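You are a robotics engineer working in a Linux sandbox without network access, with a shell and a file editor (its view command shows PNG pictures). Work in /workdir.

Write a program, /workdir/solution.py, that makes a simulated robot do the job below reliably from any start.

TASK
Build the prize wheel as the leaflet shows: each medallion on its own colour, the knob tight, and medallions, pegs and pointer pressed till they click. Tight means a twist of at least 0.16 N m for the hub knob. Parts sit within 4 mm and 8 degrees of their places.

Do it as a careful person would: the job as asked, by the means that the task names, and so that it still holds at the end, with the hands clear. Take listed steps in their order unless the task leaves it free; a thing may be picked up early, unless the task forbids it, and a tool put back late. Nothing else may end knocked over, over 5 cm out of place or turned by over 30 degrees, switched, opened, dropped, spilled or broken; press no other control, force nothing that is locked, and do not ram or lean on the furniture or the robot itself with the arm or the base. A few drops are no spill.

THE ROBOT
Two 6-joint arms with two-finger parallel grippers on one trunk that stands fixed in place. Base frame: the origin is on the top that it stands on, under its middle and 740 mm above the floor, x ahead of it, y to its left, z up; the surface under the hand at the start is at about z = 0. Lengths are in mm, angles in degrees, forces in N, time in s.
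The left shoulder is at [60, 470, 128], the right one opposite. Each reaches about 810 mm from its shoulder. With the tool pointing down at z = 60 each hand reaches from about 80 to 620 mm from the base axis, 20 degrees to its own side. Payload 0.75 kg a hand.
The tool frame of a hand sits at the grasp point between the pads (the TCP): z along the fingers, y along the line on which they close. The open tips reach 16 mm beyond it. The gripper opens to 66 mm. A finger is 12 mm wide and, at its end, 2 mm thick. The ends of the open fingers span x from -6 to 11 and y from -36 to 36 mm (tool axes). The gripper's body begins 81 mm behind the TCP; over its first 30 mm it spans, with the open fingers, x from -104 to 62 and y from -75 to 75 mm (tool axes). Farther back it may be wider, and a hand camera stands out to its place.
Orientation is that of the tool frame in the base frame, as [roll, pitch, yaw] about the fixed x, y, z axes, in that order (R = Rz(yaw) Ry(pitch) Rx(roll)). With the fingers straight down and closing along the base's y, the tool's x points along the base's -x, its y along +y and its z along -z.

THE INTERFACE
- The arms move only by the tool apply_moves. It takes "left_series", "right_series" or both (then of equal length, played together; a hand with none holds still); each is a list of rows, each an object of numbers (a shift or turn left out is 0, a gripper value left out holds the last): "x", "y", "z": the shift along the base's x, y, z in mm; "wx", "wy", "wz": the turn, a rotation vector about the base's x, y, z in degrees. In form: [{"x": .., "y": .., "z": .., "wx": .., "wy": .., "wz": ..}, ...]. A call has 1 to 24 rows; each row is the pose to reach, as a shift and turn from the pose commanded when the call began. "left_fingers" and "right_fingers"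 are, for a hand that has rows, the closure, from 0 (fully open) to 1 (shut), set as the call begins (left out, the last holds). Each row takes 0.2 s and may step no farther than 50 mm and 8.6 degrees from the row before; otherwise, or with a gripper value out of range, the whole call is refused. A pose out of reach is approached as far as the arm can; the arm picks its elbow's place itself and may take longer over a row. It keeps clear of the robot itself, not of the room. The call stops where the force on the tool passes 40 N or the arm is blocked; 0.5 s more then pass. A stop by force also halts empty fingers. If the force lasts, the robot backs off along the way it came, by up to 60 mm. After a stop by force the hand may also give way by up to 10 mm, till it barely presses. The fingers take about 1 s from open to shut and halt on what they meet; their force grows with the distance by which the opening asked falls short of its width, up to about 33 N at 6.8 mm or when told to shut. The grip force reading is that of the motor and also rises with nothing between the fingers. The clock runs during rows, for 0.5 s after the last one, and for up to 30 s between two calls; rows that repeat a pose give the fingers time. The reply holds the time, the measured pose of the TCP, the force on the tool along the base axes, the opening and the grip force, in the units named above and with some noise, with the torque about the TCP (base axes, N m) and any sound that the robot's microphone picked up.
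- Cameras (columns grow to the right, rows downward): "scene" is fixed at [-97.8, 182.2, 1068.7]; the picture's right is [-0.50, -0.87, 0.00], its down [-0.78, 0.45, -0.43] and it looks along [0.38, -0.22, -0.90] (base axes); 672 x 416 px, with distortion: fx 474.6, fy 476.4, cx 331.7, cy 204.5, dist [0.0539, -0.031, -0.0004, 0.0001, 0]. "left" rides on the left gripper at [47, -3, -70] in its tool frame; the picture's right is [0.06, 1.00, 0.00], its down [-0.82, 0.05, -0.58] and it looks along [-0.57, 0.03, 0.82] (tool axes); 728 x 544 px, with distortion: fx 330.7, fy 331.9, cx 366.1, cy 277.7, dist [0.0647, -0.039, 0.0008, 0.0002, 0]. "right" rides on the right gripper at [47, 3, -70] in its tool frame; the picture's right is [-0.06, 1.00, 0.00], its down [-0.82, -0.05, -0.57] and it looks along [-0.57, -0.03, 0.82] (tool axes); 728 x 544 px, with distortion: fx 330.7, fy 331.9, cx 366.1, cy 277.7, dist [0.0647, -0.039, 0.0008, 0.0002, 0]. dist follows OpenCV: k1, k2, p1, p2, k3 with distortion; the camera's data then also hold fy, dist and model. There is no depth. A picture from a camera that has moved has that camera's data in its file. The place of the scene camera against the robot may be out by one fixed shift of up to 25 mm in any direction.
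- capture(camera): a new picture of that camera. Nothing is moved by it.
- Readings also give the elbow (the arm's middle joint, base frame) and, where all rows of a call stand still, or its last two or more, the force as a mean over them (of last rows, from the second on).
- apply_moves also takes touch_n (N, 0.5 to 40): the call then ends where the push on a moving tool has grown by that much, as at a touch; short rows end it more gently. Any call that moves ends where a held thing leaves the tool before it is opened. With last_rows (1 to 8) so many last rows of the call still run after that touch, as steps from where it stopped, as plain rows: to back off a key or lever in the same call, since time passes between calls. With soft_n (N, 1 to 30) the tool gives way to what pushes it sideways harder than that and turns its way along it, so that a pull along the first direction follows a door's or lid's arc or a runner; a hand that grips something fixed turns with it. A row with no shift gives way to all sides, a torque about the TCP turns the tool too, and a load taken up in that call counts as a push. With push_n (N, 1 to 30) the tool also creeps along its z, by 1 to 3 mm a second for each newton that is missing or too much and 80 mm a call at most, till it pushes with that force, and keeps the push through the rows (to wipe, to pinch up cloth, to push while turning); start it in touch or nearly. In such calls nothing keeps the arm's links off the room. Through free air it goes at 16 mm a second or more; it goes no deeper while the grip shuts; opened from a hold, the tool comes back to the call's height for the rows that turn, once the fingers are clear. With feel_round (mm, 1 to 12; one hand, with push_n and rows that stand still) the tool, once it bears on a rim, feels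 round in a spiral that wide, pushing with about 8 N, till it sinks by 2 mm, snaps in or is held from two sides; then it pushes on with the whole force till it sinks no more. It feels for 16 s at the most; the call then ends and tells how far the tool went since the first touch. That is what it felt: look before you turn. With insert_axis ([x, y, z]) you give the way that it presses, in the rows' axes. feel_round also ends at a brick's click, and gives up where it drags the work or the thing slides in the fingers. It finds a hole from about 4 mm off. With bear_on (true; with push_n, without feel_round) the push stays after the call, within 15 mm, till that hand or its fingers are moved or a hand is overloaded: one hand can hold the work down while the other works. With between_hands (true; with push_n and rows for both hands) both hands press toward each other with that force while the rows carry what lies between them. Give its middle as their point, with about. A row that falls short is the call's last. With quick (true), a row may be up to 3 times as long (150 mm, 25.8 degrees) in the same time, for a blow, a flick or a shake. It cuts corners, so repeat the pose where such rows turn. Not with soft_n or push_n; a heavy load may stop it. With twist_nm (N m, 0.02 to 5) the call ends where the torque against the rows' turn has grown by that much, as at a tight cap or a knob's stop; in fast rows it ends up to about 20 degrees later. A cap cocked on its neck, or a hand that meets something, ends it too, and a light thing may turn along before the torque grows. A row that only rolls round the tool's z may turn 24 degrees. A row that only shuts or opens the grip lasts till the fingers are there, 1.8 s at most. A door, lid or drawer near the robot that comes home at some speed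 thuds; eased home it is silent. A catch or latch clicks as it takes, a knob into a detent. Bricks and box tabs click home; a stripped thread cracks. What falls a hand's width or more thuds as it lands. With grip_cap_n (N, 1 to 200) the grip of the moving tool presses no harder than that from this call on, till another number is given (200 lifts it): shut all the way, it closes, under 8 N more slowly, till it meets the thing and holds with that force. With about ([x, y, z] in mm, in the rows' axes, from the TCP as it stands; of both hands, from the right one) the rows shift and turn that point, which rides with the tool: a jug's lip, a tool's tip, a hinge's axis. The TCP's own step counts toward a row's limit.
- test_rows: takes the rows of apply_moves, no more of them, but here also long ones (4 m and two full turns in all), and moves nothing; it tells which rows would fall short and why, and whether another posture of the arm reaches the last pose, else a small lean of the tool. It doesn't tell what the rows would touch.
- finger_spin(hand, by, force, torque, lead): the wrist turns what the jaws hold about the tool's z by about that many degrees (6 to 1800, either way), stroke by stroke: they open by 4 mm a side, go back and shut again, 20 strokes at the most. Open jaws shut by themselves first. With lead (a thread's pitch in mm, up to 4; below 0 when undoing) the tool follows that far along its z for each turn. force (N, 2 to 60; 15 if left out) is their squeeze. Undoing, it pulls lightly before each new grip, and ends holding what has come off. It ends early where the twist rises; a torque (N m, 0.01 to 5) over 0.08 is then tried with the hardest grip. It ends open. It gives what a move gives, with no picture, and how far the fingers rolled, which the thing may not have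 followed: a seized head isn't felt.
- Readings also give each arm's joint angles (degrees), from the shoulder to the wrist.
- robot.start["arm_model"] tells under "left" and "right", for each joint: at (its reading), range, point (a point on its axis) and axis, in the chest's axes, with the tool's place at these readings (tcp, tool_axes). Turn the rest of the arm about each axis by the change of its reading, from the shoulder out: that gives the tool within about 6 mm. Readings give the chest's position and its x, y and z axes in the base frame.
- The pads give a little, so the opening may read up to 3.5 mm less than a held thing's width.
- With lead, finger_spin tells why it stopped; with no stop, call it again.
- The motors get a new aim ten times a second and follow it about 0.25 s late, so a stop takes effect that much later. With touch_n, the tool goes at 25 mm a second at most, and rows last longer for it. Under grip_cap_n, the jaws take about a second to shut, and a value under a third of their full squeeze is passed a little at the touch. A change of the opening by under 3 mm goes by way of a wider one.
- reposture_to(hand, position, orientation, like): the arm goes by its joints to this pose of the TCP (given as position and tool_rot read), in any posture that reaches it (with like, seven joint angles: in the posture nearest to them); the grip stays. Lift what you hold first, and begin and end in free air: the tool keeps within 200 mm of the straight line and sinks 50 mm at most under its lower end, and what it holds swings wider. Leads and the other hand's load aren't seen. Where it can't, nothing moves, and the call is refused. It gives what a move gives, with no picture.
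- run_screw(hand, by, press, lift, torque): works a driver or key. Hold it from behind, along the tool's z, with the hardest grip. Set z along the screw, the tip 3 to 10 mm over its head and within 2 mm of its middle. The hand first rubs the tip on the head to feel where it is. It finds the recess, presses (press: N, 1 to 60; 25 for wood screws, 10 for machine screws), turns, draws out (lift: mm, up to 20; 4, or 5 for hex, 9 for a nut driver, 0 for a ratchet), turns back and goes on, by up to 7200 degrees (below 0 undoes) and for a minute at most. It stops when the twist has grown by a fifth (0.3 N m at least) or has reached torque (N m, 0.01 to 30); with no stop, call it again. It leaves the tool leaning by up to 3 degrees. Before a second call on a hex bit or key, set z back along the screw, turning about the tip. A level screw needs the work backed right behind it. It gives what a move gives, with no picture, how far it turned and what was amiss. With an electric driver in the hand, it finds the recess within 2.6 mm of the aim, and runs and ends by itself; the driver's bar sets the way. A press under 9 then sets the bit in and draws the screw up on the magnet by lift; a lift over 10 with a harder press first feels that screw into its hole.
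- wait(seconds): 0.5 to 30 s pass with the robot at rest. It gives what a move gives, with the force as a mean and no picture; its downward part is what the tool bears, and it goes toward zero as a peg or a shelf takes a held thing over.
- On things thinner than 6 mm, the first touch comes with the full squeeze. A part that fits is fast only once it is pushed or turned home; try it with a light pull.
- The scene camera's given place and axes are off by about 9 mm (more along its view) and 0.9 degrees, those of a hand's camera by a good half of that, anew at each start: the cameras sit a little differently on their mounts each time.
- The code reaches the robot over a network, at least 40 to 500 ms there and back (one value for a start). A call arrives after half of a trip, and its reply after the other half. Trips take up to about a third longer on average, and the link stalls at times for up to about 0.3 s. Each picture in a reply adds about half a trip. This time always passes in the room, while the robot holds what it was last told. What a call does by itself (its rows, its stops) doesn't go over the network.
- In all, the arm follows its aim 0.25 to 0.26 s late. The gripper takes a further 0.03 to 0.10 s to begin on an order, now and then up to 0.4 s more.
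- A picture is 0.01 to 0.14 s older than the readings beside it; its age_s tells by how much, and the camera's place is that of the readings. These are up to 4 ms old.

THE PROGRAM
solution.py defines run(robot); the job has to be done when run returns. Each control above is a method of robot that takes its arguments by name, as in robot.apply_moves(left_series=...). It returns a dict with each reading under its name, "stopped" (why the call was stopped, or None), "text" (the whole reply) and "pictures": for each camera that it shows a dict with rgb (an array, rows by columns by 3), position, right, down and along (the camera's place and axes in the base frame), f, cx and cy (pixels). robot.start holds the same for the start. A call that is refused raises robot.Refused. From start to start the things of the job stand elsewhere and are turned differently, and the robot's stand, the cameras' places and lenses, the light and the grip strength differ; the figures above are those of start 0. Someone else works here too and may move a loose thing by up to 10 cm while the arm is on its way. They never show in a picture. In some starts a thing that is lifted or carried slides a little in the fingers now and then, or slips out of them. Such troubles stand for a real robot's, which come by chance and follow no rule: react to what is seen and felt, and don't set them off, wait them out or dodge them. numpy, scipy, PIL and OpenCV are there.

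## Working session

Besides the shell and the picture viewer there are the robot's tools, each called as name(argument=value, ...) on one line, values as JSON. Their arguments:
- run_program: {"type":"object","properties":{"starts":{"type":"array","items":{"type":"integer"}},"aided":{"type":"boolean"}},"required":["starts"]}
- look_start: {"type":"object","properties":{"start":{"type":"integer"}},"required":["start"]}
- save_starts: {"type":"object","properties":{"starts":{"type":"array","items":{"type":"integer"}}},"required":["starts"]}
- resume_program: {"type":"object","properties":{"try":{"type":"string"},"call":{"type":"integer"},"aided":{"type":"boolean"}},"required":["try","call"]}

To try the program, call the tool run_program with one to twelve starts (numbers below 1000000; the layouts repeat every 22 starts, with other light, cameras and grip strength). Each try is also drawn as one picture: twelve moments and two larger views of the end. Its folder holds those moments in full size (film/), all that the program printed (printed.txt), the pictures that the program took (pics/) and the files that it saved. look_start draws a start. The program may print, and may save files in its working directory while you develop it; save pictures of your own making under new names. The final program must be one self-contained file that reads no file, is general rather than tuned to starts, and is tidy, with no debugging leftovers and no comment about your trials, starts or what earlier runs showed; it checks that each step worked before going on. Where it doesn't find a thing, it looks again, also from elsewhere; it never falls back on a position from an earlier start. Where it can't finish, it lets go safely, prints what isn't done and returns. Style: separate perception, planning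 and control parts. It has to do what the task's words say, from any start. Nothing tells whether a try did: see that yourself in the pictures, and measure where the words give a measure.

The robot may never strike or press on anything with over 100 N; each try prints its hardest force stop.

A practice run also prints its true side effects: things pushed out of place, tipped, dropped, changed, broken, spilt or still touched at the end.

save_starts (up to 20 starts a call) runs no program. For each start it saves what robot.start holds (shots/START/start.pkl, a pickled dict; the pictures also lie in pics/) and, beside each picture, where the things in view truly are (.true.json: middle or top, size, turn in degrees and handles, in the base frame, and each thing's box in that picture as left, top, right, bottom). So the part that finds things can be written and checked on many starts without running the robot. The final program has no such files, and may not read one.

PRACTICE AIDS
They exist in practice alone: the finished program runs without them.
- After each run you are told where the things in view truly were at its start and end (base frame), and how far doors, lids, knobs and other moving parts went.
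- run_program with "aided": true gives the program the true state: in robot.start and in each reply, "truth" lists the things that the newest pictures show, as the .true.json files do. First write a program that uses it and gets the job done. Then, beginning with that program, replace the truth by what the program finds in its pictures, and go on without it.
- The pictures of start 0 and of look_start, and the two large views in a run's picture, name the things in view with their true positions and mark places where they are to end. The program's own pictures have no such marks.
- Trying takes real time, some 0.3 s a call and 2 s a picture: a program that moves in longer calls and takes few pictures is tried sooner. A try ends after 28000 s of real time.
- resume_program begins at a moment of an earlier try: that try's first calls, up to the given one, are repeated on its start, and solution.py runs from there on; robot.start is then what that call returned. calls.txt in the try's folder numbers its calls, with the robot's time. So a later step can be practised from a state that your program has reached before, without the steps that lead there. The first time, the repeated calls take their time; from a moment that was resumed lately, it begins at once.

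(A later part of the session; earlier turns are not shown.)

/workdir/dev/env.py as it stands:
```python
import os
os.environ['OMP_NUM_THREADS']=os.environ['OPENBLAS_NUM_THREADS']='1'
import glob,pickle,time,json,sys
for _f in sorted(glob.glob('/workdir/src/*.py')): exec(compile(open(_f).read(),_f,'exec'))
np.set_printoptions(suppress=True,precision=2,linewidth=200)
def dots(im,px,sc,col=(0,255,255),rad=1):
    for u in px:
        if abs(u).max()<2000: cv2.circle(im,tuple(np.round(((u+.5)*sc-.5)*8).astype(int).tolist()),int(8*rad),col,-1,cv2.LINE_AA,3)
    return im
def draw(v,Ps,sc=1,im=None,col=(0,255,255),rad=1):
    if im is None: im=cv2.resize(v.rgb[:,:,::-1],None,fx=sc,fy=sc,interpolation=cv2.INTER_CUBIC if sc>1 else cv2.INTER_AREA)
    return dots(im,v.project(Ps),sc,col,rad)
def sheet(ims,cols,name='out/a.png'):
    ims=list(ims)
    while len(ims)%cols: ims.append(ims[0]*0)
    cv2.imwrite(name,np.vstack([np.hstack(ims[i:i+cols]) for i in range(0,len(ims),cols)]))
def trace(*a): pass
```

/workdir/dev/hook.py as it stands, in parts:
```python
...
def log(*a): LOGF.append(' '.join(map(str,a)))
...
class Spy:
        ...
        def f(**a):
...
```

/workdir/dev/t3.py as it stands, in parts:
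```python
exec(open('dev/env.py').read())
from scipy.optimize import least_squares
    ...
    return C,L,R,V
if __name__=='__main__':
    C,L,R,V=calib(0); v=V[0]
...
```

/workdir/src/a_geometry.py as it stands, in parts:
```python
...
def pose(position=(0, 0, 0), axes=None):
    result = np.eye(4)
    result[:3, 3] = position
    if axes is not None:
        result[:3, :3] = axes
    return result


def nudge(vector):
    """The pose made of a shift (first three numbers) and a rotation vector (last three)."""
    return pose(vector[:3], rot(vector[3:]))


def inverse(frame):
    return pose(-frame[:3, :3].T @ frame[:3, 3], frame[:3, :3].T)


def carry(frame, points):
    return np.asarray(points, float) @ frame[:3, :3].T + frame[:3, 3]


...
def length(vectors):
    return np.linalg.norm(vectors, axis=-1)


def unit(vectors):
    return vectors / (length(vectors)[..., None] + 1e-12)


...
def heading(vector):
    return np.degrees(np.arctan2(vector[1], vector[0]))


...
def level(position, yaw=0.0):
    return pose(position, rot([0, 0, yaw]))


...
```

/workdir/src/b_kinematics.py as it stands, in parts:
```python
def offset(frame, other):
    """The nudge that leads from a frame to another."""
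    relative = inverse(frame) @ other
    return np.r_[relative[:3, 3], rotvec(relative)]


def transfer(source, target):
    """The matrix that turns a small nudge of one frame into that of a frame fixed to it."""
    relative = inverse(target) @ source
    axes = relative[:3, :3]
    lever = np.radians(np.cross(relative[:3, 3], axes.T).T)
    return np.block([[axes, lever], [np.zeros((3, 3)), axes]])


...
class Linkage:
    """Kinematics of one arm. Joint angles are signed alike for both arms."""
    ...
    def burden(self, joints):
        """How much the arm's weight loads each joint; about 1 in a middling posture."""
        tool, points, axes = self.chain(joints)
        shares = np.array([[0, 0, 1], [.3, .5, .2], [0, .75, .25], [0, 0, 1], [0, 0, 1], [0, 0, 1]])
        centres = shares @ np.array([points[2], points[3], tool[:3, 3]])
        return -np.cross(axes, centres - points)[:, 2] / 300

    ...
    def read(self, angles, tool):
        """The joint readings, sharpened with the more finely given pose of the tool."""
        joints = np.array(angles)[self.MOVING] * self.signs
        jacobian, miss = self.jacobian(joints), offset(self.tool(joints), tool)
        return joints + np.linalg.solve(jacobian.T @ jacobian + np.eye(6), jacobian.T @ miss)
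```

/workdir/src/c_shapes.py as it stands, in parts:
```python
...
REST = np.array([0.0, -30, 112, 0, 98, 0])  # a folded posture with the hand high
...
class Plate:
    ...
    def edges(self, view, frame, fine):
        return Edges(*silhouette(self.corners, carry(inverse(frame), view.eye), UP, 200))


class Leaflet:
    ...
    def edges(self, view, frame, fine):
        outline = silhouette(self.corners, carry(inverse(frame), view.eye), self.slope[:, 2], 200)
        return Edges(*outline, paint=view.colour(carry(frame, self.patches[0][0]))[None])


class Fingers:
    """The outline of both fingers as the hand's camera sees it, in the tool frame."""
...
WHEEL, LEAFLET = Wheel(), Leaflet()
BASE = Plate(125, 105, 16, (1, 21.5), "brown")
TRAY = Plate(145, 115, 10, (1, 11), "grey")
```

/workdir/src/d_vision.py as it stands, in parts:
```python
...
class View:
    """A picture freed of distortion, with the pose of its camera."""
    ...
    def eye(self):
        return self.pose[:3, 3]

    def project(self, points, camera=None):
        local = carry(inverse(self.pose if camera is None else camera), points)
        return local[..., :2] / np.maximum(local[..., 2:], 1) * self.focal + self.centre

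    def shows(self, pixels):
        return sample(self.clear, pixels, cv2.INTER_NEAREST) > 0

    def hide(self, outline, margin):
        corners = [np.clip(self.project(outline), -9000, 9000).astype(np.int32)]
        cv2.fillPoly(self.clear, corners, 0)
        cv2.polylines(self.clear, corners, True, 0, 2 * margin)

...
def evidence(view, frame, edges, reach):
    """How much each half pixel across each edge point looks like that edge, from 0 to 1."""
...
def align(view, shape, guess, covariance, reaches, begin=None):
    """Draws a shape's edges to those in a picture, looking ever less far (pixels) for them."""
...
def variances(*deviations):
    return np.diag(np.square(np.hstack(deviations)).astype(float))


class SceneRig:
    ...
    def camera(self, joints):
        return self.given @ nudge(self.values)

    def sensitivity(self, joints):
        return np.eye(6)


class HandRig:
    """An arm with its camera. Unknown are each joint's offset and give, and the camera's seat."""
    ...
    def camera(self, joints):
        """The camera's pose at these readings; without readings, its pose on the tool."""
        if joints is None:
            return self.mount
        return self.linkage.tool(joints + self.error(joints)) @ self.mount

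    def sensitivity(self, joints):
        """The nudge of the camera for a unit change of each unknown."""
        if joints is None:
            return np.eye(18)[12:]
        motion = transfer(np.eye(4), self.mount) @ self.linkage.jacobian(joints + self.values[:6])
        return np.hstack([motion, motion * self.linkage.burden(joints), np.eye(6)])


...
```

```bash
cd /workdir && grep -v '^#' runs/005_start21/log.txt | cut -c1-170 | head -90; tail -10 runs/005_start21/log.txt; tail -10 runs/005_start5/log.txt; ls runs/005_start5/pics | head -12; grep -h "\['" runs/005_*/log.txt | head
```

```text
      miss [-1.79 -0.23 -0.7   0.68 -0.13 -0.19] dq [-0.56 -0.55  0.5   0.63 -0.24 -0.29] q [ 15. -30. 112.  -0.  98.   0.]
      miss [-0.42  1.19 -0.22 -0.25 -0.21  0.43] dq [ 0.49 -0.32  0.25 -0.19 -0.2   0.03] q [-15. -30. 112.   0.  98.  -0.]
   sight Plate doubt 57.4 m 160 sh 0.78 [ 4.96 -1.47 -2.78 -0.15  0.11  0.54]
   sight Plate doubt 49.6 m 123 sh 0.60 [-2.11 -2.43  6.37  0.1  -0.22  0.63]
   sight Wheel doubt 49.4 m 164 sh 0.37 [ 0.45  2.33 -1.58 -0.02 -0.03  0.39]
   sight Leaflet doubt 48.0 m 104 sh 0.52 [ 4.79 -1.42  0.36  0.77  1.15  2.48]
      miss [ 2.15 -0.45 -1.16  0.05  0.1   0.34] dq [ 0.    0.45  0.04  0.07 -0.37 -0.33] q [-19. -47. 123.   0.  95.  32.]
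   fingers 0.7305804048230863
   sight Wheel doubt 44.2 m 183 sh 0.40 [ 23.81 -26.46  -0.65  -0.11  -0.17   1.27]
   sight Plate doubt 8.9 m 84 sh 0.79 [ 2.72  2.62 -0.57  0.28 -0.1   0.49]
      miss [-1.55  0.88 -0.58  0.29  0.68  0.1 ] dq [ 0.09  0.07  0.05 -0.37  0.51 -0.16] q [-52.  -5.  80.  -7. 102.  25.]
   sight Plate doubt 9.1 m 114 sh 0.55 [ 2.44  3.22 -2.21  0.24 -0.26  1.04]
   sight Leaflet doubt 6.4 m 46 sh 0.58 [ 0.89 -0.44 -1.37 -0.53  0.45  0.49]
      miss [ 1.51 -1.2   1.22 -0.2  -0.18 -0.15] dq [ 0.07  0.12 -0.44  0.13  0.07  0.2 ] q [-68.  21.  78.   2.  89.  42.]
   sight Plate doubt 3.5 m 80 sh 0.73 [ 6.46 -4.68  1.61  0.88 -0.28 -0.1 ]
   sight Plate doubt 5.3 m 85 sh 0.78 [-0.43  1.64  1.8   0.42 -0.23  0.17]
      miss [-0.88  2.39  2.53 -0.3  -0.11 -0.21] dq [-0.11 -1.02  1.23  0.04 -0.54 -0.06] q [-81.  37.  52.  17. 112.  11.]
   sight Plate doubt 2.7 m 71 sh 0.66 [ 2.9   0.42 -0.16  0.11 -0.34 -0.08]
   sight Plate doubt 3.0 m 98 sh 0.83 [-0.07 -0.13  0.41  0.09 -0.   -0.13]
      miss [-0.23 -0.96 -4.66  0.17  0.41 -0.4 ] dq [ 0.1   0.36  0.38 -0.34 -0.51  0.47] q [-75.  10.  81.   5.  90. -55.]
   sight Plate doubt 2.8 m 97 sh 0.70 [ 2.54 -0.46  0.2  -0.03 -0.38 -0.09]
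   sight Leaflet doubt 3.5 m 39 sh 0.54 [ 1.5  -0.69  1.12 -0.01 -0.18 -0.08]
   sight Wheel doubt 3.2 m 84 sh 0.44 [-0.48  0.95  1.1   0.26  0.06  0.24]
      miss [ 1.36 -1.    3.   -0.21 -0.27 -0.08] dq [-0.   -0.13 -0.53 -0.    0.32  0.09] q [-36. -14. 125.   3.  78. -25.]
   sight Wheel doubt 2.3 m 192 sh 0.46 [ 0.44 -1.6  -0.08 -0.09 -0.02  0.12]
      miss [-0.66  0.95 -0.98  0.17 -0.17  0.74] dq [-0.13 -0.15  0.31  0.21 -0.08 -0.91] q [-41. -28. 126.   6.  84.   9.]
   sight Wheel doubt 2.2 m 203 sh 0.45 [ 0.88 -0.09  0.2  -0.01 -0.08  0.11]
   sight Plate doubt 2.7 m 79 sh 0.73 [-1.51  0.54 -0.55 -0.    0.1   0.14]
   sight Leaflet doubt 3.2 m 55 sh 0.69 [ 0.65 -1.22  1.44 -0.13 -0.14 -0.1 ]
      miss [ 0.33 -0.52 -0.77 -0.15  0.18 -0.59] dq [ 0.07  0.19  0.01 -0.16 -0.1   0.68] q [-27. -24. 120.  -1.  89.  18.]
   sight Wheel doubt 2.2 m 217 sh 0.48 [-1.27  0.08 -0.5   0.05  0.17  0.  ]
   sight Plate doubt 2.7 m 90 sh 0.77 [-2.81 -0.31 -2.47 -0.03  0.35  0.02]
   sight Leaflet doubt 3.0 m 67 sh 0.67 [-0.87  1.06 -0.48  0.02  0.09 -0.08]
      miss [-0.92  0.71 -1.98  0.2   0.13  0.34] dq [-0.02  0.09  0.35  0.03 -0.19 -0.38] q [-36. -15. 125.   4.  79.  38.]
   sight Wheel doubt 2.0 m 215 sh 0.51 [ 0.41 -0.79  0.22 -0.09 -0.02  0.13]
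   sight Plate doubt 2.5 m 64 sh 0.60 [-1.06  0.66 -1.15  0.02  0.14  0.12]
      miss [ 0.38 -3.15  0.28 -0.16 -0.58 -0.06] dq [-0.46  0.09 -0.26  0.16 -0.56 -0.21] q [-40.   4. 107. -32.  72.  52.]
   sight Plate doubt 2.2 m 76 sh 0.64 [ 3.69  2.11 -0.1   0.53 -0.5   0.22]
   sight Plate doubt 3.2 m 126 sh 0.65 [ 2.38  2.11 -0.34  0.15  0.13  0.16]
      miss [-1.09  1.82  2.33 -0.21 -0.06  0.09] dq [ 0.81 -0.04 -0.42 -0.22  0.47  0.68] q [ 15. -30. 112.  -0.  98.   0.]
      miss [ 0.96 -2.34 -1.33 -0.19  0.35 -0.22] dq [-0.35 -0.14  0.42  0.24  0.09 -0.11] q [ 61.   8.  79.  15.  78. -28.]
   fingers 0.7791832558462273
   sight Plate doubt 47.9 m 117 sh 0.78 [15.48 -1.2  -5.18  0.89 -1.72  3.05]
   sight Leaflet doubt 3.7 m 38 sh 0.48 [-0.46  0.97 -1.93  0.22  0.7   0.07]
      miss [ 1.08  2.14  0.81  0.6   0.15 -0.26] dq [-0.59  0.16 -0.08  0.43 -0.64 -0.22] q [ 74. -51. 131.  -5.  75.  89.]
   sight Plate doubt 6.9 m 122 sh 0.78 [-3.92  3.15 -2.63 -0.23  0.34  0.13]
   sight Plate doubt 3.6 m 74 sh 0.66 [-0.96 -2.03 -0.01 -0.22 -0.01  0.17]
      miss [-1.87 -0.73 -0.47 -0.72 -0.41 -0.01] dq [ 0.89  0.29 -0.07 -0.53  0.71  0.8 ] q [ 83. -26. 124. -16.  78.  42.]
   sight Plate doubt 2.7 m 113 sh 0.79 [-2.32  0.38  1.05  0.12  0.14 -0.04]
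   sight Plate doubt 3.1 m 70 sh 0.76 [-1.21 -1.03  0.48 -0.08  0.05  0.1 ]
      miss [-1.09  0.67  1.45  0.52 -0.14  0.46] dq [ 0.22 -0.4   0.16 -0.03 -0.33 -0.22] q [ 69.  15.  87.  -6. 100.  67.]
   sight Plate doubt 2.3 m 81 sh 0.80 [ 3.03 -2.85  0.55 -0.36 -0.58 -0.06]
      miss [ 1.79 -1.44  0.36  0.18 -0.3  -0.37] dq [-0.12 -0.44  0.71 -0.3  -0.51  0.29] q [ 75.  32.  60.  -3.  79. -11.]
   sight Plate doubt 2.5 m 87 sh 0.81 [ 1.71  1.09 -0.87 -0.01 -0.25 -0.1 ]
   sight Wheel doubt 2.9 m 151 sh 0.35 [-0.77  1.89  0.77  0.13 -0.03 -0.1 ]
      miss [ 1.96  1.62  0.31  0.11 -0.48  0.07] dq [-0.02  0.34 -0.55 -0.44 -0.   -0.11] q [ 80.  32.  55. -12.  85. -62.]
   sight Plate doubt 2.3 m 103 sh 0.77 [ 0.38 -0.65  0.86 -0.16  0.05  0.  ]
      miss [ 0.04 -1.95 -0.34 -0.22 -0.15 -0.11] dq [ 0.02 -0.33  0.62 -0.23 -0.12  0.13] q [ 73.  33.  56.  -1.  81. -69.]
   sight Plate doubt 2.0 m 98 sh 0.78 [ 0.66  1.86  0.57  0.18  0.05 -0.01]
      miss [-2.06  1.43 -3.3   0.05  0.33 -0.13] dq [ 0.19  0.11  0.54  0.38 -0.49  0.26] q [ 48.  16.  78.   5. 108. -46.]
   sight Plate doubt 2.4 m 91 sh 0.77 [-1.66 -0.59  0.96 -0.16  0.26 -0.01]
   sight Plate doubt 2.8 m 111 sh 0.63 [-1.59 -0.47  1.87 -0.02  0.23  0.08]
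      miss [ 0.59 -0.92  0.4  -0.14  0.06  0.07] dq [-0.15 -0.04 -0.08  0.08  0.3  -0.2 ] q [ 65.   5.  94.  10.  54. -99.]
   sight Plate doubt 2.3 m 94 sh 0.64 [-1.37 -1.14  0.8  -0.1   0.22  0.08]
   sight Wheel doubt 3.2 m 95 sh 0.29 [-1.76  0.25  2.76  0.06  0.28  0.01]
      miss [-1.36  2.89  2.96  0.55  0.14 -0.24] dq [ 0.22  0.02 -0.65  0.32  0.23  0.33] q [ 73. -11. 116. -16.  75. -95.]
   sight Plate doubt 2.1 m 79 sh 0.80 [-3.38 -2.21  1.41 -0.26  0.46 -0.01]
SURVEY
      miss [ 1.09 -0.52 -1.18 -0.3  -0.16  0.31] dq [-0.03  0.17  0.11 -0.3  -0.02 -0.28] q [ 80. -10. 115.  -1.  93. -56.]
      miss [-1.45 -1.06 -0.35  0.1   0.38  0.45] dq [ 0.   -0.24  0.33  0.28 -0.05 -0.51] q [ 70.  -9. 109.  -0.  94. -35.]
   sight Plate doubt 2.2 m 93 sh 0.81 [-1.77 -2.99  0.58 -0.34  0.2   0.14]
   sight Plate doubt 2.8 m 60 sh 0.77 [-2.32 -3.34  2.41 -0.16  0.33  0.26]
      miss [ 0.13  1.45  1.79  0.03 -0.42 -0.21] dq [ 0.41 -0.02 -0.39 -0.04  0.11  0.66] q [ 43. -26. 121.  -2. 106. -27.]
   sight Plate doubt 2.4 m 143 sh 0.78 [-0.75 -1.5   0.35 -0.12  0.13  0.05]
      miss [-1.12 -1.46 -1.81  0.    0.14  0.18] dq [-0.21 -0.05  0.45 -0.11 -0.27 -0.36] q [ -2.   2.  97.  -4.  97. -30.]
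      miss [-2.11  2.58  0.64 -0.11 -0.32  0.17] dq [ 0.47 -0.8   0.44  0.11  0.01  0.3 ] q [-19. -22. 121.   4. 101. -40.]
   sight Plate doubt 2.9 m 105 sh 0.79 [ 2.02 -3.08 -3.89 -0.13 -0.47  0.15]
      miss [ 1.6  -3.56  0.01  0.4   0.11 -0.61] dq [-0.96  0.27 -0.21  0.34  0.15 -0.4 ] q [  1.  -8. 110.  15.  87.  13.]
   sight Plate doubt 2.5 m 48 sh 0.66 [ 4.09 -4.59 -1.75 -0.29 -0.45  0.34]
      miss [-2.84 -0.18 -1.71  0.02 -0.21  0.24] dq [ 0.31 -0.5   0.89 -0.1  -0.57 -0.05] q [ 33.   1.  96.  13. 101.  50.]
   sight Plate doubt 2.2 m 86 sh 0.74 [-0.33 -0.95 -1.85 -0.13 -0.11  0.08]
      miss [5.66 0.16 2.57 0.01 0.38 0.02] dq [-0.94  0.69 -1.31  0.63  0.92 -1.09] q [ 51.  -6. 110.   4.  58.  62.]
   sight Leaflet doubt 2.8 m 49 sh 0.59 [-3.19  1.44 -0.73  0.04  0.26  0.27]
      miss [ 1.21 -0.1   0.35  0.36 -0.11 -0.02] dq [-0.2  -0.2   0.24  0.04 -0.41 -0.23] q [ 82. -12. 120.   1.  48.  43.]
   sight Plate doubt 2.4 m 104 sh 0.61 [-1.3  -0.81  1.1  -0.04  0.17  0.03]
   sight Leaflet doubt 3.0 m 42 sh 0.47 [ 1.85 -0.72  1.86  0.09 -0.18 -0.17]
      miss [-0.27  3.23 -3.14  0.05  0.02 -0.23] dq [-0.13  0.74  0.05  0.03 -0.85  0.04] q [101. -26. 127.   3.  88.   5.]
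   sight Plate doubt 2.4 m 61 sh 0.72 [-2.    0.46  1.78  0.12  0.32 -0.  ]
      miss [-1.08 -2.73  0.81  0.14 -0.12  0.39] dq [ 1.21 -0.22 -0.05 -0.02  0.13  0.86] q [134. -37. 127.   9. 101.   2.]
      miss [-0.3  -2.11  0.63 -0.31 -0.17 -0.23] dq [ 0.32 -0.16 -0.06 -0.08  0.69  0.42] q [118. -10. 123. -18.  47. -50.]
[[ 1.09 -0.51 -0.09 -0.63  1.02  2.17]
 [ 0.    0.29  0.04 -0.01 -0.1   0.  ]
 [ 0.15  0.84 -6.14  0.21  0.1  -0.28]]
[[ 0.03  0.69 -0.34  0.84 -1.45  2.83]
 [ 0.   -0.12 -0.2  -0.06 -0.16  0.  ]
 [ 0.26  0.82  6.2  -0.01  0.4   0.21]]
base [215.61  84.5    0.  ] -88.82740676626074
tray [ 218.11 -208.36   -0.22] -89.60395538278176
wheel [240.15 356.98   4.14] -73.09620065330883
leaflet [403.55 109.12  -0.01] -0.842420071196815[[-0.52  0.26 -0.79  2.09  1.01 -3.11]
 [ 0.    0.06  0.01 -0.01  0.18  0.  ]
 [ 1.71 -0.2  -1.72 -0.03 -0.18 -0.46]]
[[ 0.43  0.15 -0.02 -0.8  -1.08 -2.84]
 [ 0.    0.18 -0.08 -0.33 -0.05 -0.  ]
 [-3.23 -0.92 12.85  0.05  0.31  0.27]]
base [309.62  91.3   -0.05] -90.01034648110978
tray [ 315.66 -209.63   -0.26] -89.94176921265856
wheel [325.54 402.64   4.1 ] -67.0785341341465
leaflet [492.19 119.04   0.02] 3.553998484318882000_left.json
000_left.png
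000_right.json
000_right.png
000_scene.json
000_scene.png
004_scene.json
004_scene.png
006_left.json
006_left.png
009_left.json
009_left.png
```

run_program(starts=[1,2,6,9,10,12,17,19], aided=true)

```text
start 1: the program ran to its end; ended at 154 s after 91 calls; force stops 0; side effects: none; picture: runs/006_start1/film.png
truly, at the start (base frame, mm): wheel base middle [308.0, 90.0, 45.0], turned -90.0 degrees; nylon bearing middle [103.0, -151.0, 6.0], turned -12.0 degrees; prize wheel middle [309.0, 386.0, 20.0], turned -88.0 degrees; long spacer middle [324.0, -435.0, 29.0], turned -50.0 degrees; red medallion middle [380.0, -335.0, 15.0], turned 51.0 degrees; yellow medallion middle [245.0, -124.0, 15.0], turned -147.0 degrees; green medallion middle [474.0, -148.0, 11.0], turned -18.0 degrees; blue medallion middle [330.0, -295.0, 15.0], turned 13.0 degrees; white medallion middle [464.0, 2.0, 11.0], turned 39.0 degrees; hub knob middle [467.0, -315.0, 9.0], turned -123.0 degrees; black medallion middle [457.0, -256.0, 11.0], turned -13.0 degrees; brass peg middle [240.0, -222.0, 19.0], turned 144.0 degrees; brass peg middle [454.0, -41.0, 15.0], turned 8.0 degrees; brass peg middle [135.0, -32.0, 15.0], turned 103.0 degrees; brass peg middle [255.0, -319.0, 10.0], turned 104.0 degrees; brass peg middle [215.0, -307.0, 10.0], turned -123.0 degrees
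truly, at the end (base frame, mm): wheel base middle [308.0, 90.0, 45.0], turned -90.0 degrees; nylon bearing middle [103.0, -151.0, 6.0], turned -12.0 degrees; prize wheel middle [309.0, 386.0, 20.0], turned -88.0 degrees; long spacer middle [324.0, -435.0, 29.0], turned -50.0 degrees; red medallion middle [380.0, -335.0, 15.0], turned 51.0 degrees; yellow medallion middle [245.0, -124.0, 15.0], turned -147.0 degrees; green medallion middle [474.0, -148.0, 11.0], turned -18.0 degrees; blue medallion middle [330.0, -295.0, 15.0], turned 13.0 degrees; white medallion middle [464.0, 2.0, 11.0], turned 39.0 degrees; hub knob middle [467.0, -315.0, 9.0], turned -123.0 degrees; black medallion middle [457.0, -256.0, 11.0], turned -13.0 degrees; brass peg middle [240.0, -222.0, 19.0], turned 144.0 degrees; brass peg middle [454.0, -41.0, 15.0], turned 8.0 degrees; brass peg middle [135.0, -32.0, 15.0], turned 103.0 degrees; brass peg middle [255.0, -319.0, 10.0], turned 104.0 degrees; brass peg middle [215.0, -307.0, 10.0], turned -123.0 degrees
True 2
calls 91 real 158 robot 142

start 2: the program ran to its end; ended at 161 s after 89 calls; force stops 0; side effects: none; picture: runs/006_start2/film.png
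truly, at the start (base frame, mm): wheel base middle [266.0, -21.0, 45.0], turned -90.0 degrees; nylon bearing middle [344.0, -530.0, 6.0], turned -73.0 degrees; prize wheel middle [261.0, 300.0, 20.0], turned -95.0 degrees; long spacer middle [116.0, -252.0, 29.0], turned -9.0 degrees; red medallion middle [233.0, -313.0, 15.0], turned 5.0 degrees; yellow medallion middle [67.0, -190.0, 11.0], turned -25.0 degrees; green medallion middle [417.0, -236.0, 11.0], turned 171.0 degrees; blue medallion middle [414.0, -50.0, 11.0], turned -163.0 degrees; white medallion middle [306.0, -305.0, 15.0], turned -5.0 degrees; hub knob middle [412.0, -183.0, 9.0], turned -72.0 degrees; black medallion middle [343.0, -223.0, 15.0], turned 38.0 degrees; brass peg middle [125.0, -125.0, 15.0], turned 129.0 degrees; brass peg middle [408.0, -302.0, 15.0], turned 82.0 degrees; brass peg middle [309.0, -346.0, 19.0], turned -171.0 degrees; brass peg middle [232.0, -376.0, 19.0], turned 102.0 degrees; brass peg middle [204.0, -233.0, 19.0], turned -141.0 degrees
truly, at the end (base frame, mm): wheel base middle [266.0, -21.0, 45.0], turned -90.0 degrees; nylon bearing middle [344.0, -530.0, 6.0], turned -73.0 degrees; prize wheel middle [261.0, 300.0, 20.0], turned -95.0 degrees; long spacer middle [116.0, -252.0, 29.0], turned -9.0 degrees; red medallion middle [233.0, -313.0, 15.0], turned 5.0 degrees; yellow medallion middle [67.0, -190.0, 11.0], turned -25.0 degrees; green medallion middle [417.0, -236.0, 11.0], turned 171.0 degrees; blue medallion middle [414.0, -50.0, 11.0], turned -163.0 degrees; white medallion middle [306.0, -305.0, 15.0], turned -5.0 degrees; hub knob middle [412.0, -183.0, 9.0], turned -72.0 degrees; black medallion middle [343.0, -223.0, 15.0], turned 38.0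 degrees; brass peg middle [125.0, -125.0, 15.0], turned 129.0 degrees; brass peg middle [408.0, -302.0, 15.0], turned 82.0 degrees; brass peg middle [309.0, -346.0, 19.0], turned -171.0 degrees; brass peg middle [232.0, -376.0, 19.0], turned 102.0 degrees; brass peg middle [113.0, -288.0, 15.0], turned 63.0 degrees
True 2
calls 89 real 158 robot 145

start 6: the program ran to its end; ended at 125 s after 89 calls; force stops 0; side effects: none; picture: runs/006_start6/film.png
truly, at the start (base frame, mm): wheel base middle [368.0, 43.0, 45.0], turned -87.0 degrees; nylon bearing middle [363.0, -352.0, 10.0], turned -90.0 degrees; prize wheel middle [353.0, 342.0, 20.0], turned -99.0 degrees; long spacer middle [397.0, -228.0, 33.0], turned -127.0 degrees; red medallion middle [432.0, -463.0, 11.0], turned -12.0 degrees; yellow medallion middle [430.0, -179.0, 15.0], turned 14.0 degrees; green medallion middle [497.0, -196.0, 11.0], turned 29.0 degrees; blue medallion middle [516.0, -374.0, 11.0], turned 68.0 degrees; white medallion middle [142.0, -230.0, 11.0], turned -21.0 degrees; hub knob middle [237.0, -467.0, 9.0], turned -124.0 degrees; black medallion middle [140.0, -140.0, 11.0], turned -151.0 degrees; brass peg middle [280.0, -303.0, 19.0], turned -9.0 degrees; brass peg middle [273.0, -354.0, 19.0], turned -84.0 degrees; brass peg middle [272.0, -266.0, 10.0], turned -89.0 degrees; brass peg middle [431.0, -282.0, 19.0], turned 73.0 degrees; brass peg middle [521.0, -259.0, 15.0], turned 156.0 degrees
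truly, at the end (base frame, mm): wheel base middle [368.0, 43.0, 45.0], turned -87.0 degrees; nylon bearing middle [363.0, -352.0, 10.0], turned -90.0 degrees; prize wheel middle [353.0, 342.0, 20.0], turned -99.0 degrees; long spacer middle [397.0, -228.0, 33.0], turned -127.0 degrees; red medallion middle [432.0, -463.0, 11.0], turned -12.0 degrees; yellow medallion middle [430.0, -179.0, 15.0], turned 14.0 degrees; green medallion middle [497.0, -196.0, 11.0], turned 29.0 degrees; blue medallion middle [516.0, -374.0, 11.0], turned 68.0 degrees; white medallion middle [142.0, -230.0, 11.0], turned -21.0 degrees; hub knob middle [237.0, -467.0, 9.0], turned -124.0 degrees; black medallion middle [140.0, -140.0, 11.0], turned -151.0 degrees; brass peg middle [280.0, -303.0, 19.0], turned -9.0 degrees; brass peg middle [273.0, -354.0, 19.0], turned -84.0 degrees; brass peg middle [272.0, -266.0, 10.0], turned -89.0 degrees; brass peg middle [431.0, -282.0, 19.0], turned 73.0 degrees; brass peg middle [521.0, -259.0, 15.0], turned 156.0 degrees
True 2
calls 89 real 138 robot 124

start 9: the program ran to its end; ended at 147 s after 91 calls; force stops 0; side effects: none; picture: runs/006_start9/film.png
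truly, at the start (base frame, mm): wheel base middle [358.0, 40.0, 45.0], turned -90.0 degrees; nylon bearing middle [525.0, -264.0, 6.0], turned -80.0 degrees; prize wheel middle [402.0, 326.0, 20.0], turned -65.0 degrees; long spacer middle [423.0, -185.0, 33.0], turned -31.0 degrees; red medallion middle [135.0, -229.0, 11.0], turned 104.0 degrees; yellow medallion middle [211.0, -148.0, 11.0], turned -112.0 degrees; green medallion middle [507.0, -172.0, 11.0], turned -48.0 degrees; blue medallion middle [342.0, -159.0, 15.0], turned -120.0 degrees; white medallion middle [507.0, -108.0, 11.0], turned -99.0 degrees; hub knob middle [206.0, -465.0, 9.0], turned -16.0 degrees; black medallion middle [380.0, -359.0, 15.0], turned 130.0 degrees; brass peg middle [321.0, -100.0, 7.0], turned 174.0 degrees; brass peg middle [516.0, -37.0, 15.0], turned -102.0 degrees; brass peg middle [524.0, -406.0, 15.0], turned 13.0 degrees; brass peg middle [513.0, -348.0, 15.0], turned -113.0 degrees; brass peg middle [373.0, -233.0, 19.0], turned 106.0 degrees
truly, at the end (base frame, mm): wheel base middle [358.0, 40.0, 45.0], turned -90.0 degrees; nylon bearing middle [525.0, -264.0, 6.0], turned -80.0 degrees; prize wheel middle [402.0, 326.0, 20.0], turned -65.0 degrees; long spacer middle [423.0, -185.0, 33.0], turned -31.0 degrees; red medallion middle [135.0, -229.0, 11.0], turned 104.0 degrees; yellow medallion middle [211.0, -148.0, 11.0], turned -112.0 degrees; green medallion middle [507.0, -172.0, 11.0], turned -48.0 degrees; blue medallion middle [342.0, -159.0, 15.0], turned -120.0 degrees; white medallion middle [507.0, -108.0, 11.0], turned -99.0 degrees; hub knob middle [206.0, -465.0, 9.0], turned -16.0 degrees; black medallion middle [380.0, -359.0, 15.0],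 turned 130.0 degrees; brass peg middle [321.0, -100.0, 7.0], turned 174.0 degrees; brass peg middle [516.0, -37.0, 15.0], turned -102.0 degrees; brass peg middle [524.0, -406.0, 15.0], turned 13.0 degrees; brass peg middle [513.0, -348.0, 15.0], turned -113.0 degrees; brass peg middle [373.0, -233.0, 19.0], turned 106.0 degrees
True 2
calls 91 real 154 robot 139

start 10: the program ran to its end; ended at 131 s after 89 calls; force stops 0; side effects: none; picture: runs/006_start10/film.png
truly, at the start (base frame, mm): wheel base middle [358.0, 40.0, 45.0], turned -90.0 degrees; nylon bearing middle [533.0, -263.0, 6.0], turned 130.0 degrees; prize wheel middle [376.0, 340.0, 20.0], turned -59.0 degrees; long spacer middle [341.0, -301.0, 33.0], turned -177.0 degrees; red medallion middle [191.0, -375.0, 11.0], turned 89.0 degrees; yellow medallion middle [198.0, -217.0, 11.0], turned 89.0 degrees; green medallion middle [358.0, -473.0, 11.0], turned 57.0 degrees; blue medallion middle [385.0, -231.0, 15.0], turned 75.0 degrees; white medallion middle [207.0, -83.0, 11.0], turned -76.0 degrees; hub knob middle [327.0, -386.0, 13.0], turned 164.0 degrees; black medallion middle [502.0, -120.0, 11.0], turned -93.0 degrees; brass peg middle [222.0, -291.0, 6.0], turned 90.0 degrees; brass peg middle [504.0, -15.0, 15.0], turned -125.0 degrees; brass peg middle [303.0, -284.0, 19.0], turned 100.0 degrees; brass peg middle [504.0, -405.0, 15.0], turned 84.0 degrees; brass peg middle [226.0, -452.0, 15.0], turned 49.0 degrees
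truly, at the end (base frame, mm): wheel base middle [358.0, 40.0, 45.0], turned -90.0 degrees; nylon bearing middle [533.0, -263.0, 6.0], turned 130.0 degrees; prize wheel middle [376.0, 340.0, 20.0], turned -59.0 degrees; long spacer middle [341.0, -301.0, 33.0], turned -177.0 degrees; red medallion middle [191.0, -375.0, 11.0], turned 89.0 degrees; yellow medallion middle [198.0, -217.0, 11.0], turned 89.0 degrees; green medallion middle [358.0, -473.0, 11.0], turned 57.0 degrees; blue medallion middle [385.0, -231.0, 15.0], turned 75.0 degrees; white medallion middle [207.0, -83.0, 11.0], turned -76.0 degrees; hub knob middle [327.0, -386.0, 13.0], turned 164.0 degrees; black medallion middle [502.0, -120.0, 11.0], turned -93.0 degrees; brass peg middle [222.0, -291.0, 6.0], turned 90.0 degrees; brass peg middle [504.0, -15.0, 15.0], turned -125.0 degrees; brass peg middle [303.0, -284.0, 19.0], turned 100.0 degrees; brass peg middle [504.0, -405.0, 15.0], turned 84.0 degrees; brass peg middle [226.0, -452.0, 15.0], turned 49.0 degrees
True 2
calls 89 real 146 robot 130

start 12: the program ran to its end; ended at 124 s after 91 calls; force stops 0; side effects: none; picture: runs/006_start12/film.png
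truly, at the start (base frame, mm): wheel base middle [358.0, 40.0, 45.0], turned -90.0 degrees; nylon bearing middle [273.0, -453.0, 6.0], turned 45.0 degrees; prize wheel middle [370.0, 302.0, 20.0], turned -69.0 degrees; long spacer middle [466.0, -193.0, 33.0], turned 176.0 degrees; red medallion middle [500.0, -48.0, 11.0], turned -116.0 degrees; yellow medallion middle [134.0, -310.0, 11.0], turned -140.0 degrees; green medallion middle [217.0, -157.0, 11.0], turned -42.0 degrees; blue medallion middle [503.0, -139.0, 11.0], turned 118.0 degrees; white medallion middle [505.0, 42.0, 11.0], turned 167.0 degrees; hub knob middle [453.0, -456.0, 9.0], turned 52.0 degrees; black medallion middle [421.0, -294.0, 15.0], turned -172.0 degrees; brass peg middle [326.0, -138.0, 19.0], turned 71.0 degrees; brass peg middle [425.0, -178.0, 19.0], turned 45.0 degrees; brass peg middle [524.0, -237.0, 15.0], turned -166.0 degrees; brass peg middle [159.0, -98.0, 15.0], turned 65.0 degrees; brass peg middle [431.0, -235.0, 19.0], turned 90.0 degrees
truly, at the end (base frame, mm): wheel base middle [358.0, 40.0, 45.0], turned -90.0 degrees; nylon bearing middle [273.0, -453.0, 6.0], turned 45.0 degrees; prize wheel middle [370.0, 302.0, 20.0], turned -69.0 degrees; long spacer middle [466.0, -193.0, 33.0], turned 176.0 degrees; red medallion middle [500.0, -48.0, 11.0], turned -116.0 degrees; yellow medallion middle [134.0, -310.0, 11.0], turned -140.0 degrees; green medallion middle [217.0, -157.0, 11.0], turned -42.0 degrees; blue medallion middle [503.0, -139.0, 11.0], turned 118.0 degrees; white medallion middle [505.0, 42.0, 11.0], turned 167.0 degrees; hub knob middle [453.0, -456.0, 9.0], turned 52.0 degrees; black medallion middle [421.0, -294.0, 15.0], turned -172.0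 degrees; brass peg middle [326.0, -138.0, 19.0], turned 71.0 degrees; brass peg middle [425.0, -178.0, 19.0], turned 45.0 degrees; brass peg middle [524.0, -237.0, 15.0], turned -166.0 degrees; brass peg middle [159.0, -98.0, 15.0], turned 65.0 degrees; brass peg middle [431.0, -235.0, 19.0], turned 90.0 degrees
True 2
calls 91 real 142 robot 127

start 17: the program ran to its end; ended at 121 s after 89 calls; force stops 0; side effects: none; picture: runs/006_start17/film.png
truly, at the start (base frame, mm): wheel base middle [358.0, 40.0, 45.0], turned -90.0 degrees; nylon bearing middle [506.0, -298.0, 6.0], turned -10.0 degrees; prize wheel middle [394.0, 309.0, 20.0], turned -75.0 degrees; long spacer middle [502.0, -417.0, 29.0], turned 66.0 degrees; red medallion middle [307.0, -271.0, 15.0], turned 38.0 degrees; yellow medallion middle [187.0, -270.0, 11.0], turned -111.0 degrees; green medallion middle [516.0, -138.0, 11.0], turned -52.0 degrees; blue medallion middle [266.0, -219.0, 15.0], turned -113.0 degrees; white medallion middle [179.0, -93.0, 11.0], turned 10.0 degrees; hub knob middle [380.0, -494.0, 9.0], turned 133.0 degrees; black medallion middle [339.0, -347.0, 15.0], turned 50.0 degrees; brass peg middle [445.0, -106.0, 15.0], turned 100.0 degrees; brass peg middle [202.0, -152.0, 15.0], turned 63.0 degrees; brass peg middle [208.0, -428.0, 15.0], turned -8.0 degrees; brass peg middle [300.0, -353.0, 19.0], turned -68.0 degrees; brass peg middle [515.0, -55.0, 15.0], turned 62.0 degrees
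truly, at the end (base frame, mm): wheel base middle [358.0, 40.0, 45.0], turned -90.0 degrees; nylon bearing middle [506.0, -298.0, 6.0], turned -10.0 degrees; prize wheel middle [394.0, 309.0, 20.0], turned -75.0 degrees; long spacer middle [502.0, -417.0, 29.0], turned 66.0 degrees; red medallion middle [307.0, -271.0, 15.0], turned 38.0 degrees; yellow medallion middle [187.0, -270.0, 11.0], turned -111.0 degrees; green medallion middle [516.0, -138.0, 11.0], turned -52.0 degrees; blue medallion middle [266.0, -219.0, 15.0], turned -113.0 degrees; white medallion middle [179.0, -93.0, 11.0], turned 10.0 degrees; hub knob middle [380.0, -494.0, 9.0], turned 133.0 degrees; black medallion middle [339.0, -347.0, 15.0], turned 50.0 degrees; brass peg middle [445.0, -106.0, 15.0], turned 100.0 degrees; brass peg middle [202.0, -152.0, 15.0], turned 63.0 degrees; brass peg middle [208.0, -428.0, 15.0], turned -8.0 degrees; brass peg middle [300.0, -353.0, 19.0], turned -68.0 degrees; brass peg middle [515.0, -55.0, 15.0], turned 62.0 degrees
True 2
calls 89 real 134 robot 120

start 19: the program ran to its end; ended at 124 s after 92 calls; force stops 0; side effects: none; picture: runs/006_start19/film.png
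truly, at the start (base frame, mm): wheel base middle [371.0, 99.0, 45.0], turned -90.0 degrees; nylon bearing middle [290.0, -387.0, 6.0], turned -116.0 degrees; prize wheel middle [365.0, 381.0, 20.0], turned -55.0 degrees; long spacer middle [179.0, -158.0, 29.0], turned 100.0 degrees; red medallion middle [347.0, -166.0, 15.0], turned 107.0 degrees; yellow medallion middle [161.0, -299.0, 11.0], turned -146.0 degrees; green medallion middle [450.0, -195.0, 15.0], turned -91.0 degrees; blue medallion middle [333.0, -88.0, 15.0], turned -47.0 degrees; white medallion middle [445.0, -147.0, 15.0], turned 132.0 degrees; hub knob middle [382.0, -429.0, 9.0], turned 161.0 degrees; black medallion middle [233.0, -235.0, 11.0], turned 132.0 degrees; brass peg middle [220.0, 5.0, 15.0], turned -105.0 degrees; brass peg middle [129.0, -228.0, 15.0], turned -122.0 degrees; brass peg middle [180.0, -202.0, 15.0], turned 129.0 degrees; brass peg middle [441.0, -392.0, 15.0], turned -103.0 degrees; brass peg middle [511.0, -180.0, 15.0], turned 137.0 degrees
truly, at the end (base frame, mm): wheel base middle [371.0, 99.0, 45.0], turned -90.0 degrees; nylon bearing middle [290.0, -387.0, 6.0], turned -116.0 degrees; prize wheel middle [365.0, 381.0, 20.0], turned -55.0 degrees; long spacer middle [179.0, -158.0, 29.0], turned 100.0 degrees; red medallion middle [347.0, -166.0, 15.0], turned 107.0 degrees; yellow medallion middle [161.0, -299.0, 11.0], turned -146.0 degrees; green medallion middle [450.0, -195.0, 15.0], turned -91.0 degrees; blue medallion middle [333.0, -88.0, 15.0], turned -47.0 degrees; white medallion middle [445.0, -147.0, 15.0], turned 132.0 degrees; hub knob middle [382.0, -429.0, 9.0], turned 161.0 degrees; black medallion middle [233.0, -235.0, 11.0],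 turned 132.0 degrees; brass peg middle [220.0, 5.0, 15.0], turned -105.0 degrees; brass peg middle [129.0, -228.0, 15.0], turned -122.0 degrees; brass peg middle [180.0, -202.0, 15.0], turned 129.0 degrees; brass peg middle [441.0, -392.0, 15.0], turned -103.0 degrees; brass peg middle [511.0, -180.0, 15.0], turned 137.0 degrees
True 2
calls 92 real 141 robot 126
```

```bash
cd /workdir && cat >> dev/env.py <<'E'
class Rec:
    def __init__(s,d):
        s.d=d; s.D=D=pickle.load(open(d+'/log.pkl','rb')); st=D['start']; s.marks=D['marks']; s.rigs={}
        for k,(g,v) in D['rigs'].items(): s.rigs[k]=HandRig(Linkage(st['arm_model'][k],st['chest position']),g); s.rigs[k].values[:len(v)]=v
        s.meta=D['views']
    def view(s,m,final=True):
        if not isinstance(m,dict): m=[x for x in s.meta if x['n']==m][0]
        v=View(dict(m['pic'],rgb=cv2.imread(f"{s.d}/pics/{m['n']:03d}_{m['side'] or 'scene'}.png")[:,:,::-1].copy())); v.m=m; v.pose=m['pose']; v.n=m['n']
        if m['side']:
            v.rig=s.rigs[m['side']]; v.joints=m['joints']
            if final: v.pose=v.rig.camera(v.joints)
            for o in Fingers(m['opening']).sides: v.hide(carry(v.pose@inverse(v.rig.mount),o),3)
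        return v
    def truth(s):
        T=[]
        for m in s.meta:
            for t in m['truth'] or []:
                if not any(t['name']==u['name'] and length(np.subtract(t['centre'],u['centre']))<4 for u in T): T.append(t)
        return T
E
cat > dev/b1.py <<'E'
exec(open('dev/env.py').read())
SH=dict(base=BASE,tray=TRAY,wheel=WHEEL,leaflet=LEAFLET)
def fields(name,e):
    P=e.points; X,Y,Z=np.eye(3); c=lambda m:m[:,None]*1.
    if name in('base','tray'):
        S=SH[name]; top=P[:,2]>S.size[2]/2; d=np.sign(P)*np.maximum(abs(P)-(S.size-S.corner),0)*[1,1,0]; o=unit(d)
        return dict(hx=c(np.sign(P[:,0]))*X,hy=c(np.sign(P[:,1]))*Y,zt=c(top)*Z,zb=c(~top)*Z,outb=c(~top)*o,cor=c((abs(d[:,:2])>0).all(1))*(o-np.sign(P)*[1,1,0]))
    if name=='wheel':
        ring=abs(P[:,2]-WHEEL.RING_TOP)<.01; hub=P[:,2]>25; rad=unit(P*[1,1,0]); C=np.array(WHEEL.rings)[np.round(heading(P.T)/60).astype(int)%6]; out=length(P-C)>15.2
        return dict(paint=c(e.width==6)*rad,gap=c((e.width==4)&~hub)*-e.out,rat=c(ring)*unit(C*[1,1,0]),ro=c(ring&out)*unit(P-C),ri=c(ring&~out)*unit(P-C),rz=c(ring)*Z,hub=c(hub)*rad,hz=c(hub)*Z,face=c(~ring&~hub)*Z)
    return dict(hw=c(np.sign(P[:,1]))*Y,lean=np.radians(np.cross(Y,P)),h=c(P[:,2]>100)*LEAFLET.slope[:,0],z=c(P[:,2]>-9)*Z)
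OUT=[]
for d in sorted(glob.glob('runs/00[56]_*')):
    R=Rec(d); VS=[]
    for m in R.meta[1:]:
        v=R.view(m); obs=[]
        for name,F in R.marks.items():
            e=SH[name].edges(v,F,True)
            if v.shows(v.project(carry(F,e.points))).sum()<25 or length(F[:3,3]-v.eye)>560: continue
            T=transfer(v.pose,F); f=align(v,SH[name],F,T@variances(2,2,2,.5,.5,.5)@T.T,(8,4,3))
            if f.share<.35: continue
            e=SH[name].edges(v,f.frame,True); px,n,st=evidence(v,f.frame,e,2); k=np.arange(-4,5)/2; li=st*np.exp(-.5*(k/1.2)**2); ms=li.sum(1); w=ms/(ms+.3); px=px+n*(li@k/(ms+1e-9))[:,None]
            p0=v.project(carry(F,e.points)); dd=lambda Q:((v.project(carry(F,Q))-p0)*n).sum(1)*100
            J=np.array([dd(carry(nudge(x),e.points)) for x in np.eye(6)/100]).T
            obs.append(dict(name=name,r=((px-p0)*n).sum(1),w=w*(w>.4),JL=J,JC=-J@T,JG={name+'.'+k:dd(e.points+x/100) for k,x in fields(name,e).items()}))
        if obs: VS.append(dict(side=m['side'],q=m['joints'],slack=m['slack'],S=v.rig.sensitivity(v.joints),g=v.rig.linkage.burden(v.joints+v.rig.values[:6]),obs=obs,cam=v.pose,n=m['n']))
    OUT.append(dict(d=d,V=VS,rigs={k:r.values for k,r in R.rigs.items()},marks=R.marks,truth=R.truth()))
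    T={t['name']:t for t in R.truth()}; print(d,R.marks['base'][:2,3]-T['wheel base']['centre'][:2],R.marks['wheel'][:2,3]-T['prize wheel']['centre'][:2],offset(R.marks['tray'],R.marks['leaflet'])[[0,1,5]],len(R.truth()))
pickle.dump(OUT,open('out/bundle.pkl','wb'))
E
cat > dev/b2.py <<'E'
exec(open('dev/env.py').read())
B=pickle.load(open('out/bundle.pkl','rb'))
GN=sorted({k for b in B for v in b['V'] for o in v['obs'] for k in o['JG']}); MN=['base','tray','wheel','leaflet']; ng=len(GN)
for b in B:
    for v in b['V']:
        H=0
        for o in v['obs']:
            J=np.zeros((len(o['r']),6+24+ng+1)); J[:,:6]=o['JC']; i=6+6*MN.index(o['name']); J[:,i:i+6]=o['JL']; J[:,-1]=-o['r']
            for k,x in o['JG'].items(): J[:,30+GN.index(k)]=x
            J[o['w']==0]=0; H=H+J.T@(J*o['w'][:,None])/1.2**2
        v['H']=H
def solve(feat,wob,show=False):
    sig=np.concatenate([s for _,s in feat]); na=len(sig); npp=24+2*na; N=ng+npp*len(B)+1; A=np.zeros((N,N)); ld=0; keep=[]
    def prior(i,s,val):
        w=1/np.array(s,float)**2; A[i,i]+=w; A[i,-1]+=w*val; A[-1,i]+=w*val; A[-1,-1]+=(w*val**2).sum(); return -np.log(w).sum()
    ld+=prior(np.arange(ng),np.full(ng,3.),np.zeros(ng))
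    for bi,b in enumerate(B):
        o=ng+npp*bi
        for mi,m in enumerate(MN):
            F=b['marks'][m]; ld+=prior(o+6*mi+np.arange(6),[30,30,.03,.01,.01,5],offset(level([*F[:2,3],4*(m=='wheel')],heading(F[:,0])),F))
        for si,side in enumerate(('left','right')):
            val=np.zeros(na); val[:12]=b['rigs'][side][:12]; ld+=prior(o+24+na*si+np.arange(na),sig,val)
        for v in b['V']:
            S=np.hstack([f(v) for f,_ in feat]); idx=np.r_[o+24+na*(v['side']=='right')+np.arange(na),o+np.arange(24),np.arange(ng),N-1]
            M=block_diag(S,np.eye(25+ng)); H=v['H']; Wc=v['S'][:,:6]@variances(wob)@v['S'][:,:6].T+variances(.1,.1,.1,.02,.02,.02); K=np.linalg.inv(H[:6,:6]+np.linalg.inv(Wc))
            A[np.ix_(idx,idx)]+=M.T@(H-H[:,:6]@K@H[:6])@M; ld+=np.linalg.slogdet(np.eye(6)+Wc@H[:6,:6])[1]; keep.append((bi,v,M,idx,K))
    x=np.r_[np.linalg.solve(A[:-1,:-1],-A[:-1,-1]),1]; ld+=np.linalg.slogdet(A[:-1,:-1])[1]
    if show:
        print({k:round(float(a),2) for k,a in zip(GN,x)})
        for bi,b in enumerate(B):
            for si,side in enumerate(('left','right')):
                y=x[ng+npp*bi+24+na*si:][:na].copy(); y[:12]+=b['rigs'][side][:12]; print(b['d'][-3:],side[0],*y.reshape(-1,6)[show])
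    return round(x@A@x+ld),round(x@A@x)
M=lambda v:v['S'][:,:6]
F0=[(M,[2.5,1,1,4,2,2.5]),(lambda v:M(v)*v['g'],[.01,.3,.3,.3,.3,.01]),(lambda v:np.eye(6),[.4,.4,.6,.15,.15,.15])]
X=dict(slack=(lambda v:M(v)*v['slack'],[.15]*6),gsign=(lambda v:M(v)*np.tanh(v['g']/.02),[.15]*6),scale=(lambda v:M(v)*np.radians(v['q']-REST),[.4]*6),sin=(lambda v:M(v)*np.sin(np.radians(v['q']-REST)),[.4]*6),cos=(lambda v:M(v)*(np.cos(np.radians(v['q']-REST))-1),[.4]*6),foot=(lambda v:transfer(pose([60,470 if v['side']=='left' else -470,0]),v['cam']),[1,1,1,.3,.3,.3]))
if __name__=='__main__':
    for w in (.03,.06,.12,.2):
        print(w,'none',solve(F0,[w]*6),[(k,solve(F0+[f],[w]*6)[0]) for k,f in X.items()])
E
python3 dev/b1.py; python3 dev/b2.py
```

```text
[ WARN:0@0.235] global loadsave.cpp:275 findDecoder imread_('runs/005_start21/pics/005_left.png'): can't open/read file: check file path/integrity
Traceback (most recent call last):
  File "/workdir/dev/b1.py", line 16, in <module>
    v=R.view(m); obs=[]
  File "<string>", line 25, in view
TypeError: 'NoneType' object is not subscriptable
Traceback (most recent call last):
  File "/workdir/dev/b2.py", line 2, in <module>
    B=pickle.load(open('out/bundle.pkl','rb'))
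                  ~~~~^^^^^^^^^^^^^^^^^^^^^^^
FileNotFoundError: [Errno 2] No such file or directory: 'out/bundle.pkl'
```

```bash
cd /workdir && head -8 runs/005_start21/calls.txt; sed -i "s/{m\['n'\]:03d}/{m['n']+1:03d}/" dev/env.py; python3 dev/b1.py; python3 dev/b2.py
```

```text
1 4.6 s apply_moves
2 7.5 s apply_moves
3 8.0 s capture
4 12.1 s apply_moves
5 12.6 s capture
6 15.9 s apply_moves
7 16.4 s capture
8 18.9 s apply_moves[ WARN:0@0.300] global loadsave.cpp:275 findDecoder imread_('runs/005_start21/pics/008_left.png'): can't open/read file: check file path/integrity
Traceback (most recent call last):
  File "/workdir/dev/b1.py", line 16, in <module>
    v=R.view(m); obs=[]
  File "<string>", line 25, in view
TypeError: 'NoneType' object is not subscriptable
Traceback (most recent call last):
  File "/workdir/dev/b2.py", line 2, in <module>
    B=pickle.load(open('out/bundle.pkl','rb'))
                  ~~~~^^^^^^^^^^^^^^^^^^^^^^^
FileNotFoundError: [Errno 2] No such file or directory: 'out/bundle.pkl'
```

```bash
cd /workdir && python3 - <<'E'
s=open('dev/env.py').read()
s=s.replace("""f"{s.d}/pics/{m['n']+1:03d}_{m['side'] or 'scene'}.png\"""","m['file']")
s=s.replace("s.meta=D['views']\n","s.meta=D['views']; F=sorted([f for f in glob.glob(d+'/pics/*.png')],key=lambda f:int(os.path.basename(f).split('_')[0]))\n        if len(F)-len(s.meta) not in (0,3): print('pics',len(F),'meta',len(s.meta))\n        for m,f in zip(s.meta,F[-len(s.meta):] if len(F)>=len(s.meta) else F[3:]): m['file']=f\n")
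open('dev/env.py','w').write(s)
E
python3 dev/b1.py; python3 dev/b2.py
```

```text
runs/005_start21 [2.61 3.5 ] [0.15 2.98] [-316.19  187.62   88.76] 20
runs/005_start5 [1.62 1.3 ] [1.54 1.64] [-328.5   176.86   93.5 ] 16
runs/006_start1 [7.32 1.04] [7.75 1.53] [-314.44  193.13   90.7 ] 16
runs/006_start10 [-1.2  -3.91] [ 2.55 -4.68] [-312.64  182.81   91.9 ] 16
runs/006_start12 [4.19 0.34] [4.2 0.6] [-302.33  182.23   89.98] 16
runs/006_start17 [ 4.91 -0.04] [ 5.83 -0.24] [-269.95  189.21   89.69] 16
runs/006_start19 [ 1.66 -3.24] [ 6.26 -5.37] [-228.4   183.49   90.99] 16
runs/006_start2 [ 6.16 -6.07] [ 9.13 -3.45] [-337.36  194.95   90.09] 16
runs/006_start6 [1.06 2.92] [0.98 2.66] [-322.45  179.96   85.95] 16
runs/006_start9 [2.27 1.62] [1.79 3.48] [-299.62  190.65   91.82] 16
0.03 none (36676, 31017) [('slack', 35942), ('gsign', 36385), ('scale', 35618), ('sin', 35637), ('cos', 35914), ('foot', 35061)]
0.06 none (31560, 24705) [('slack', 31363), ('gsign', 31431), ('scale', 31035), ('sin', 31006), ('cos', 31309), ('foot', 30698)]
0.12 none (28533, 20052) [('slack', 28539), ('gsign', 28513), ('scale', 28310), ('sin', 28280), ('cos', 28478), ('foot', 28112)]
0.2 none (27458, 17542) [('slack', 27508), ('gsign', 27473), ('scale', 27361), ('sin', 27341), ('cos', 27445), ('foot', 27218)]
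```

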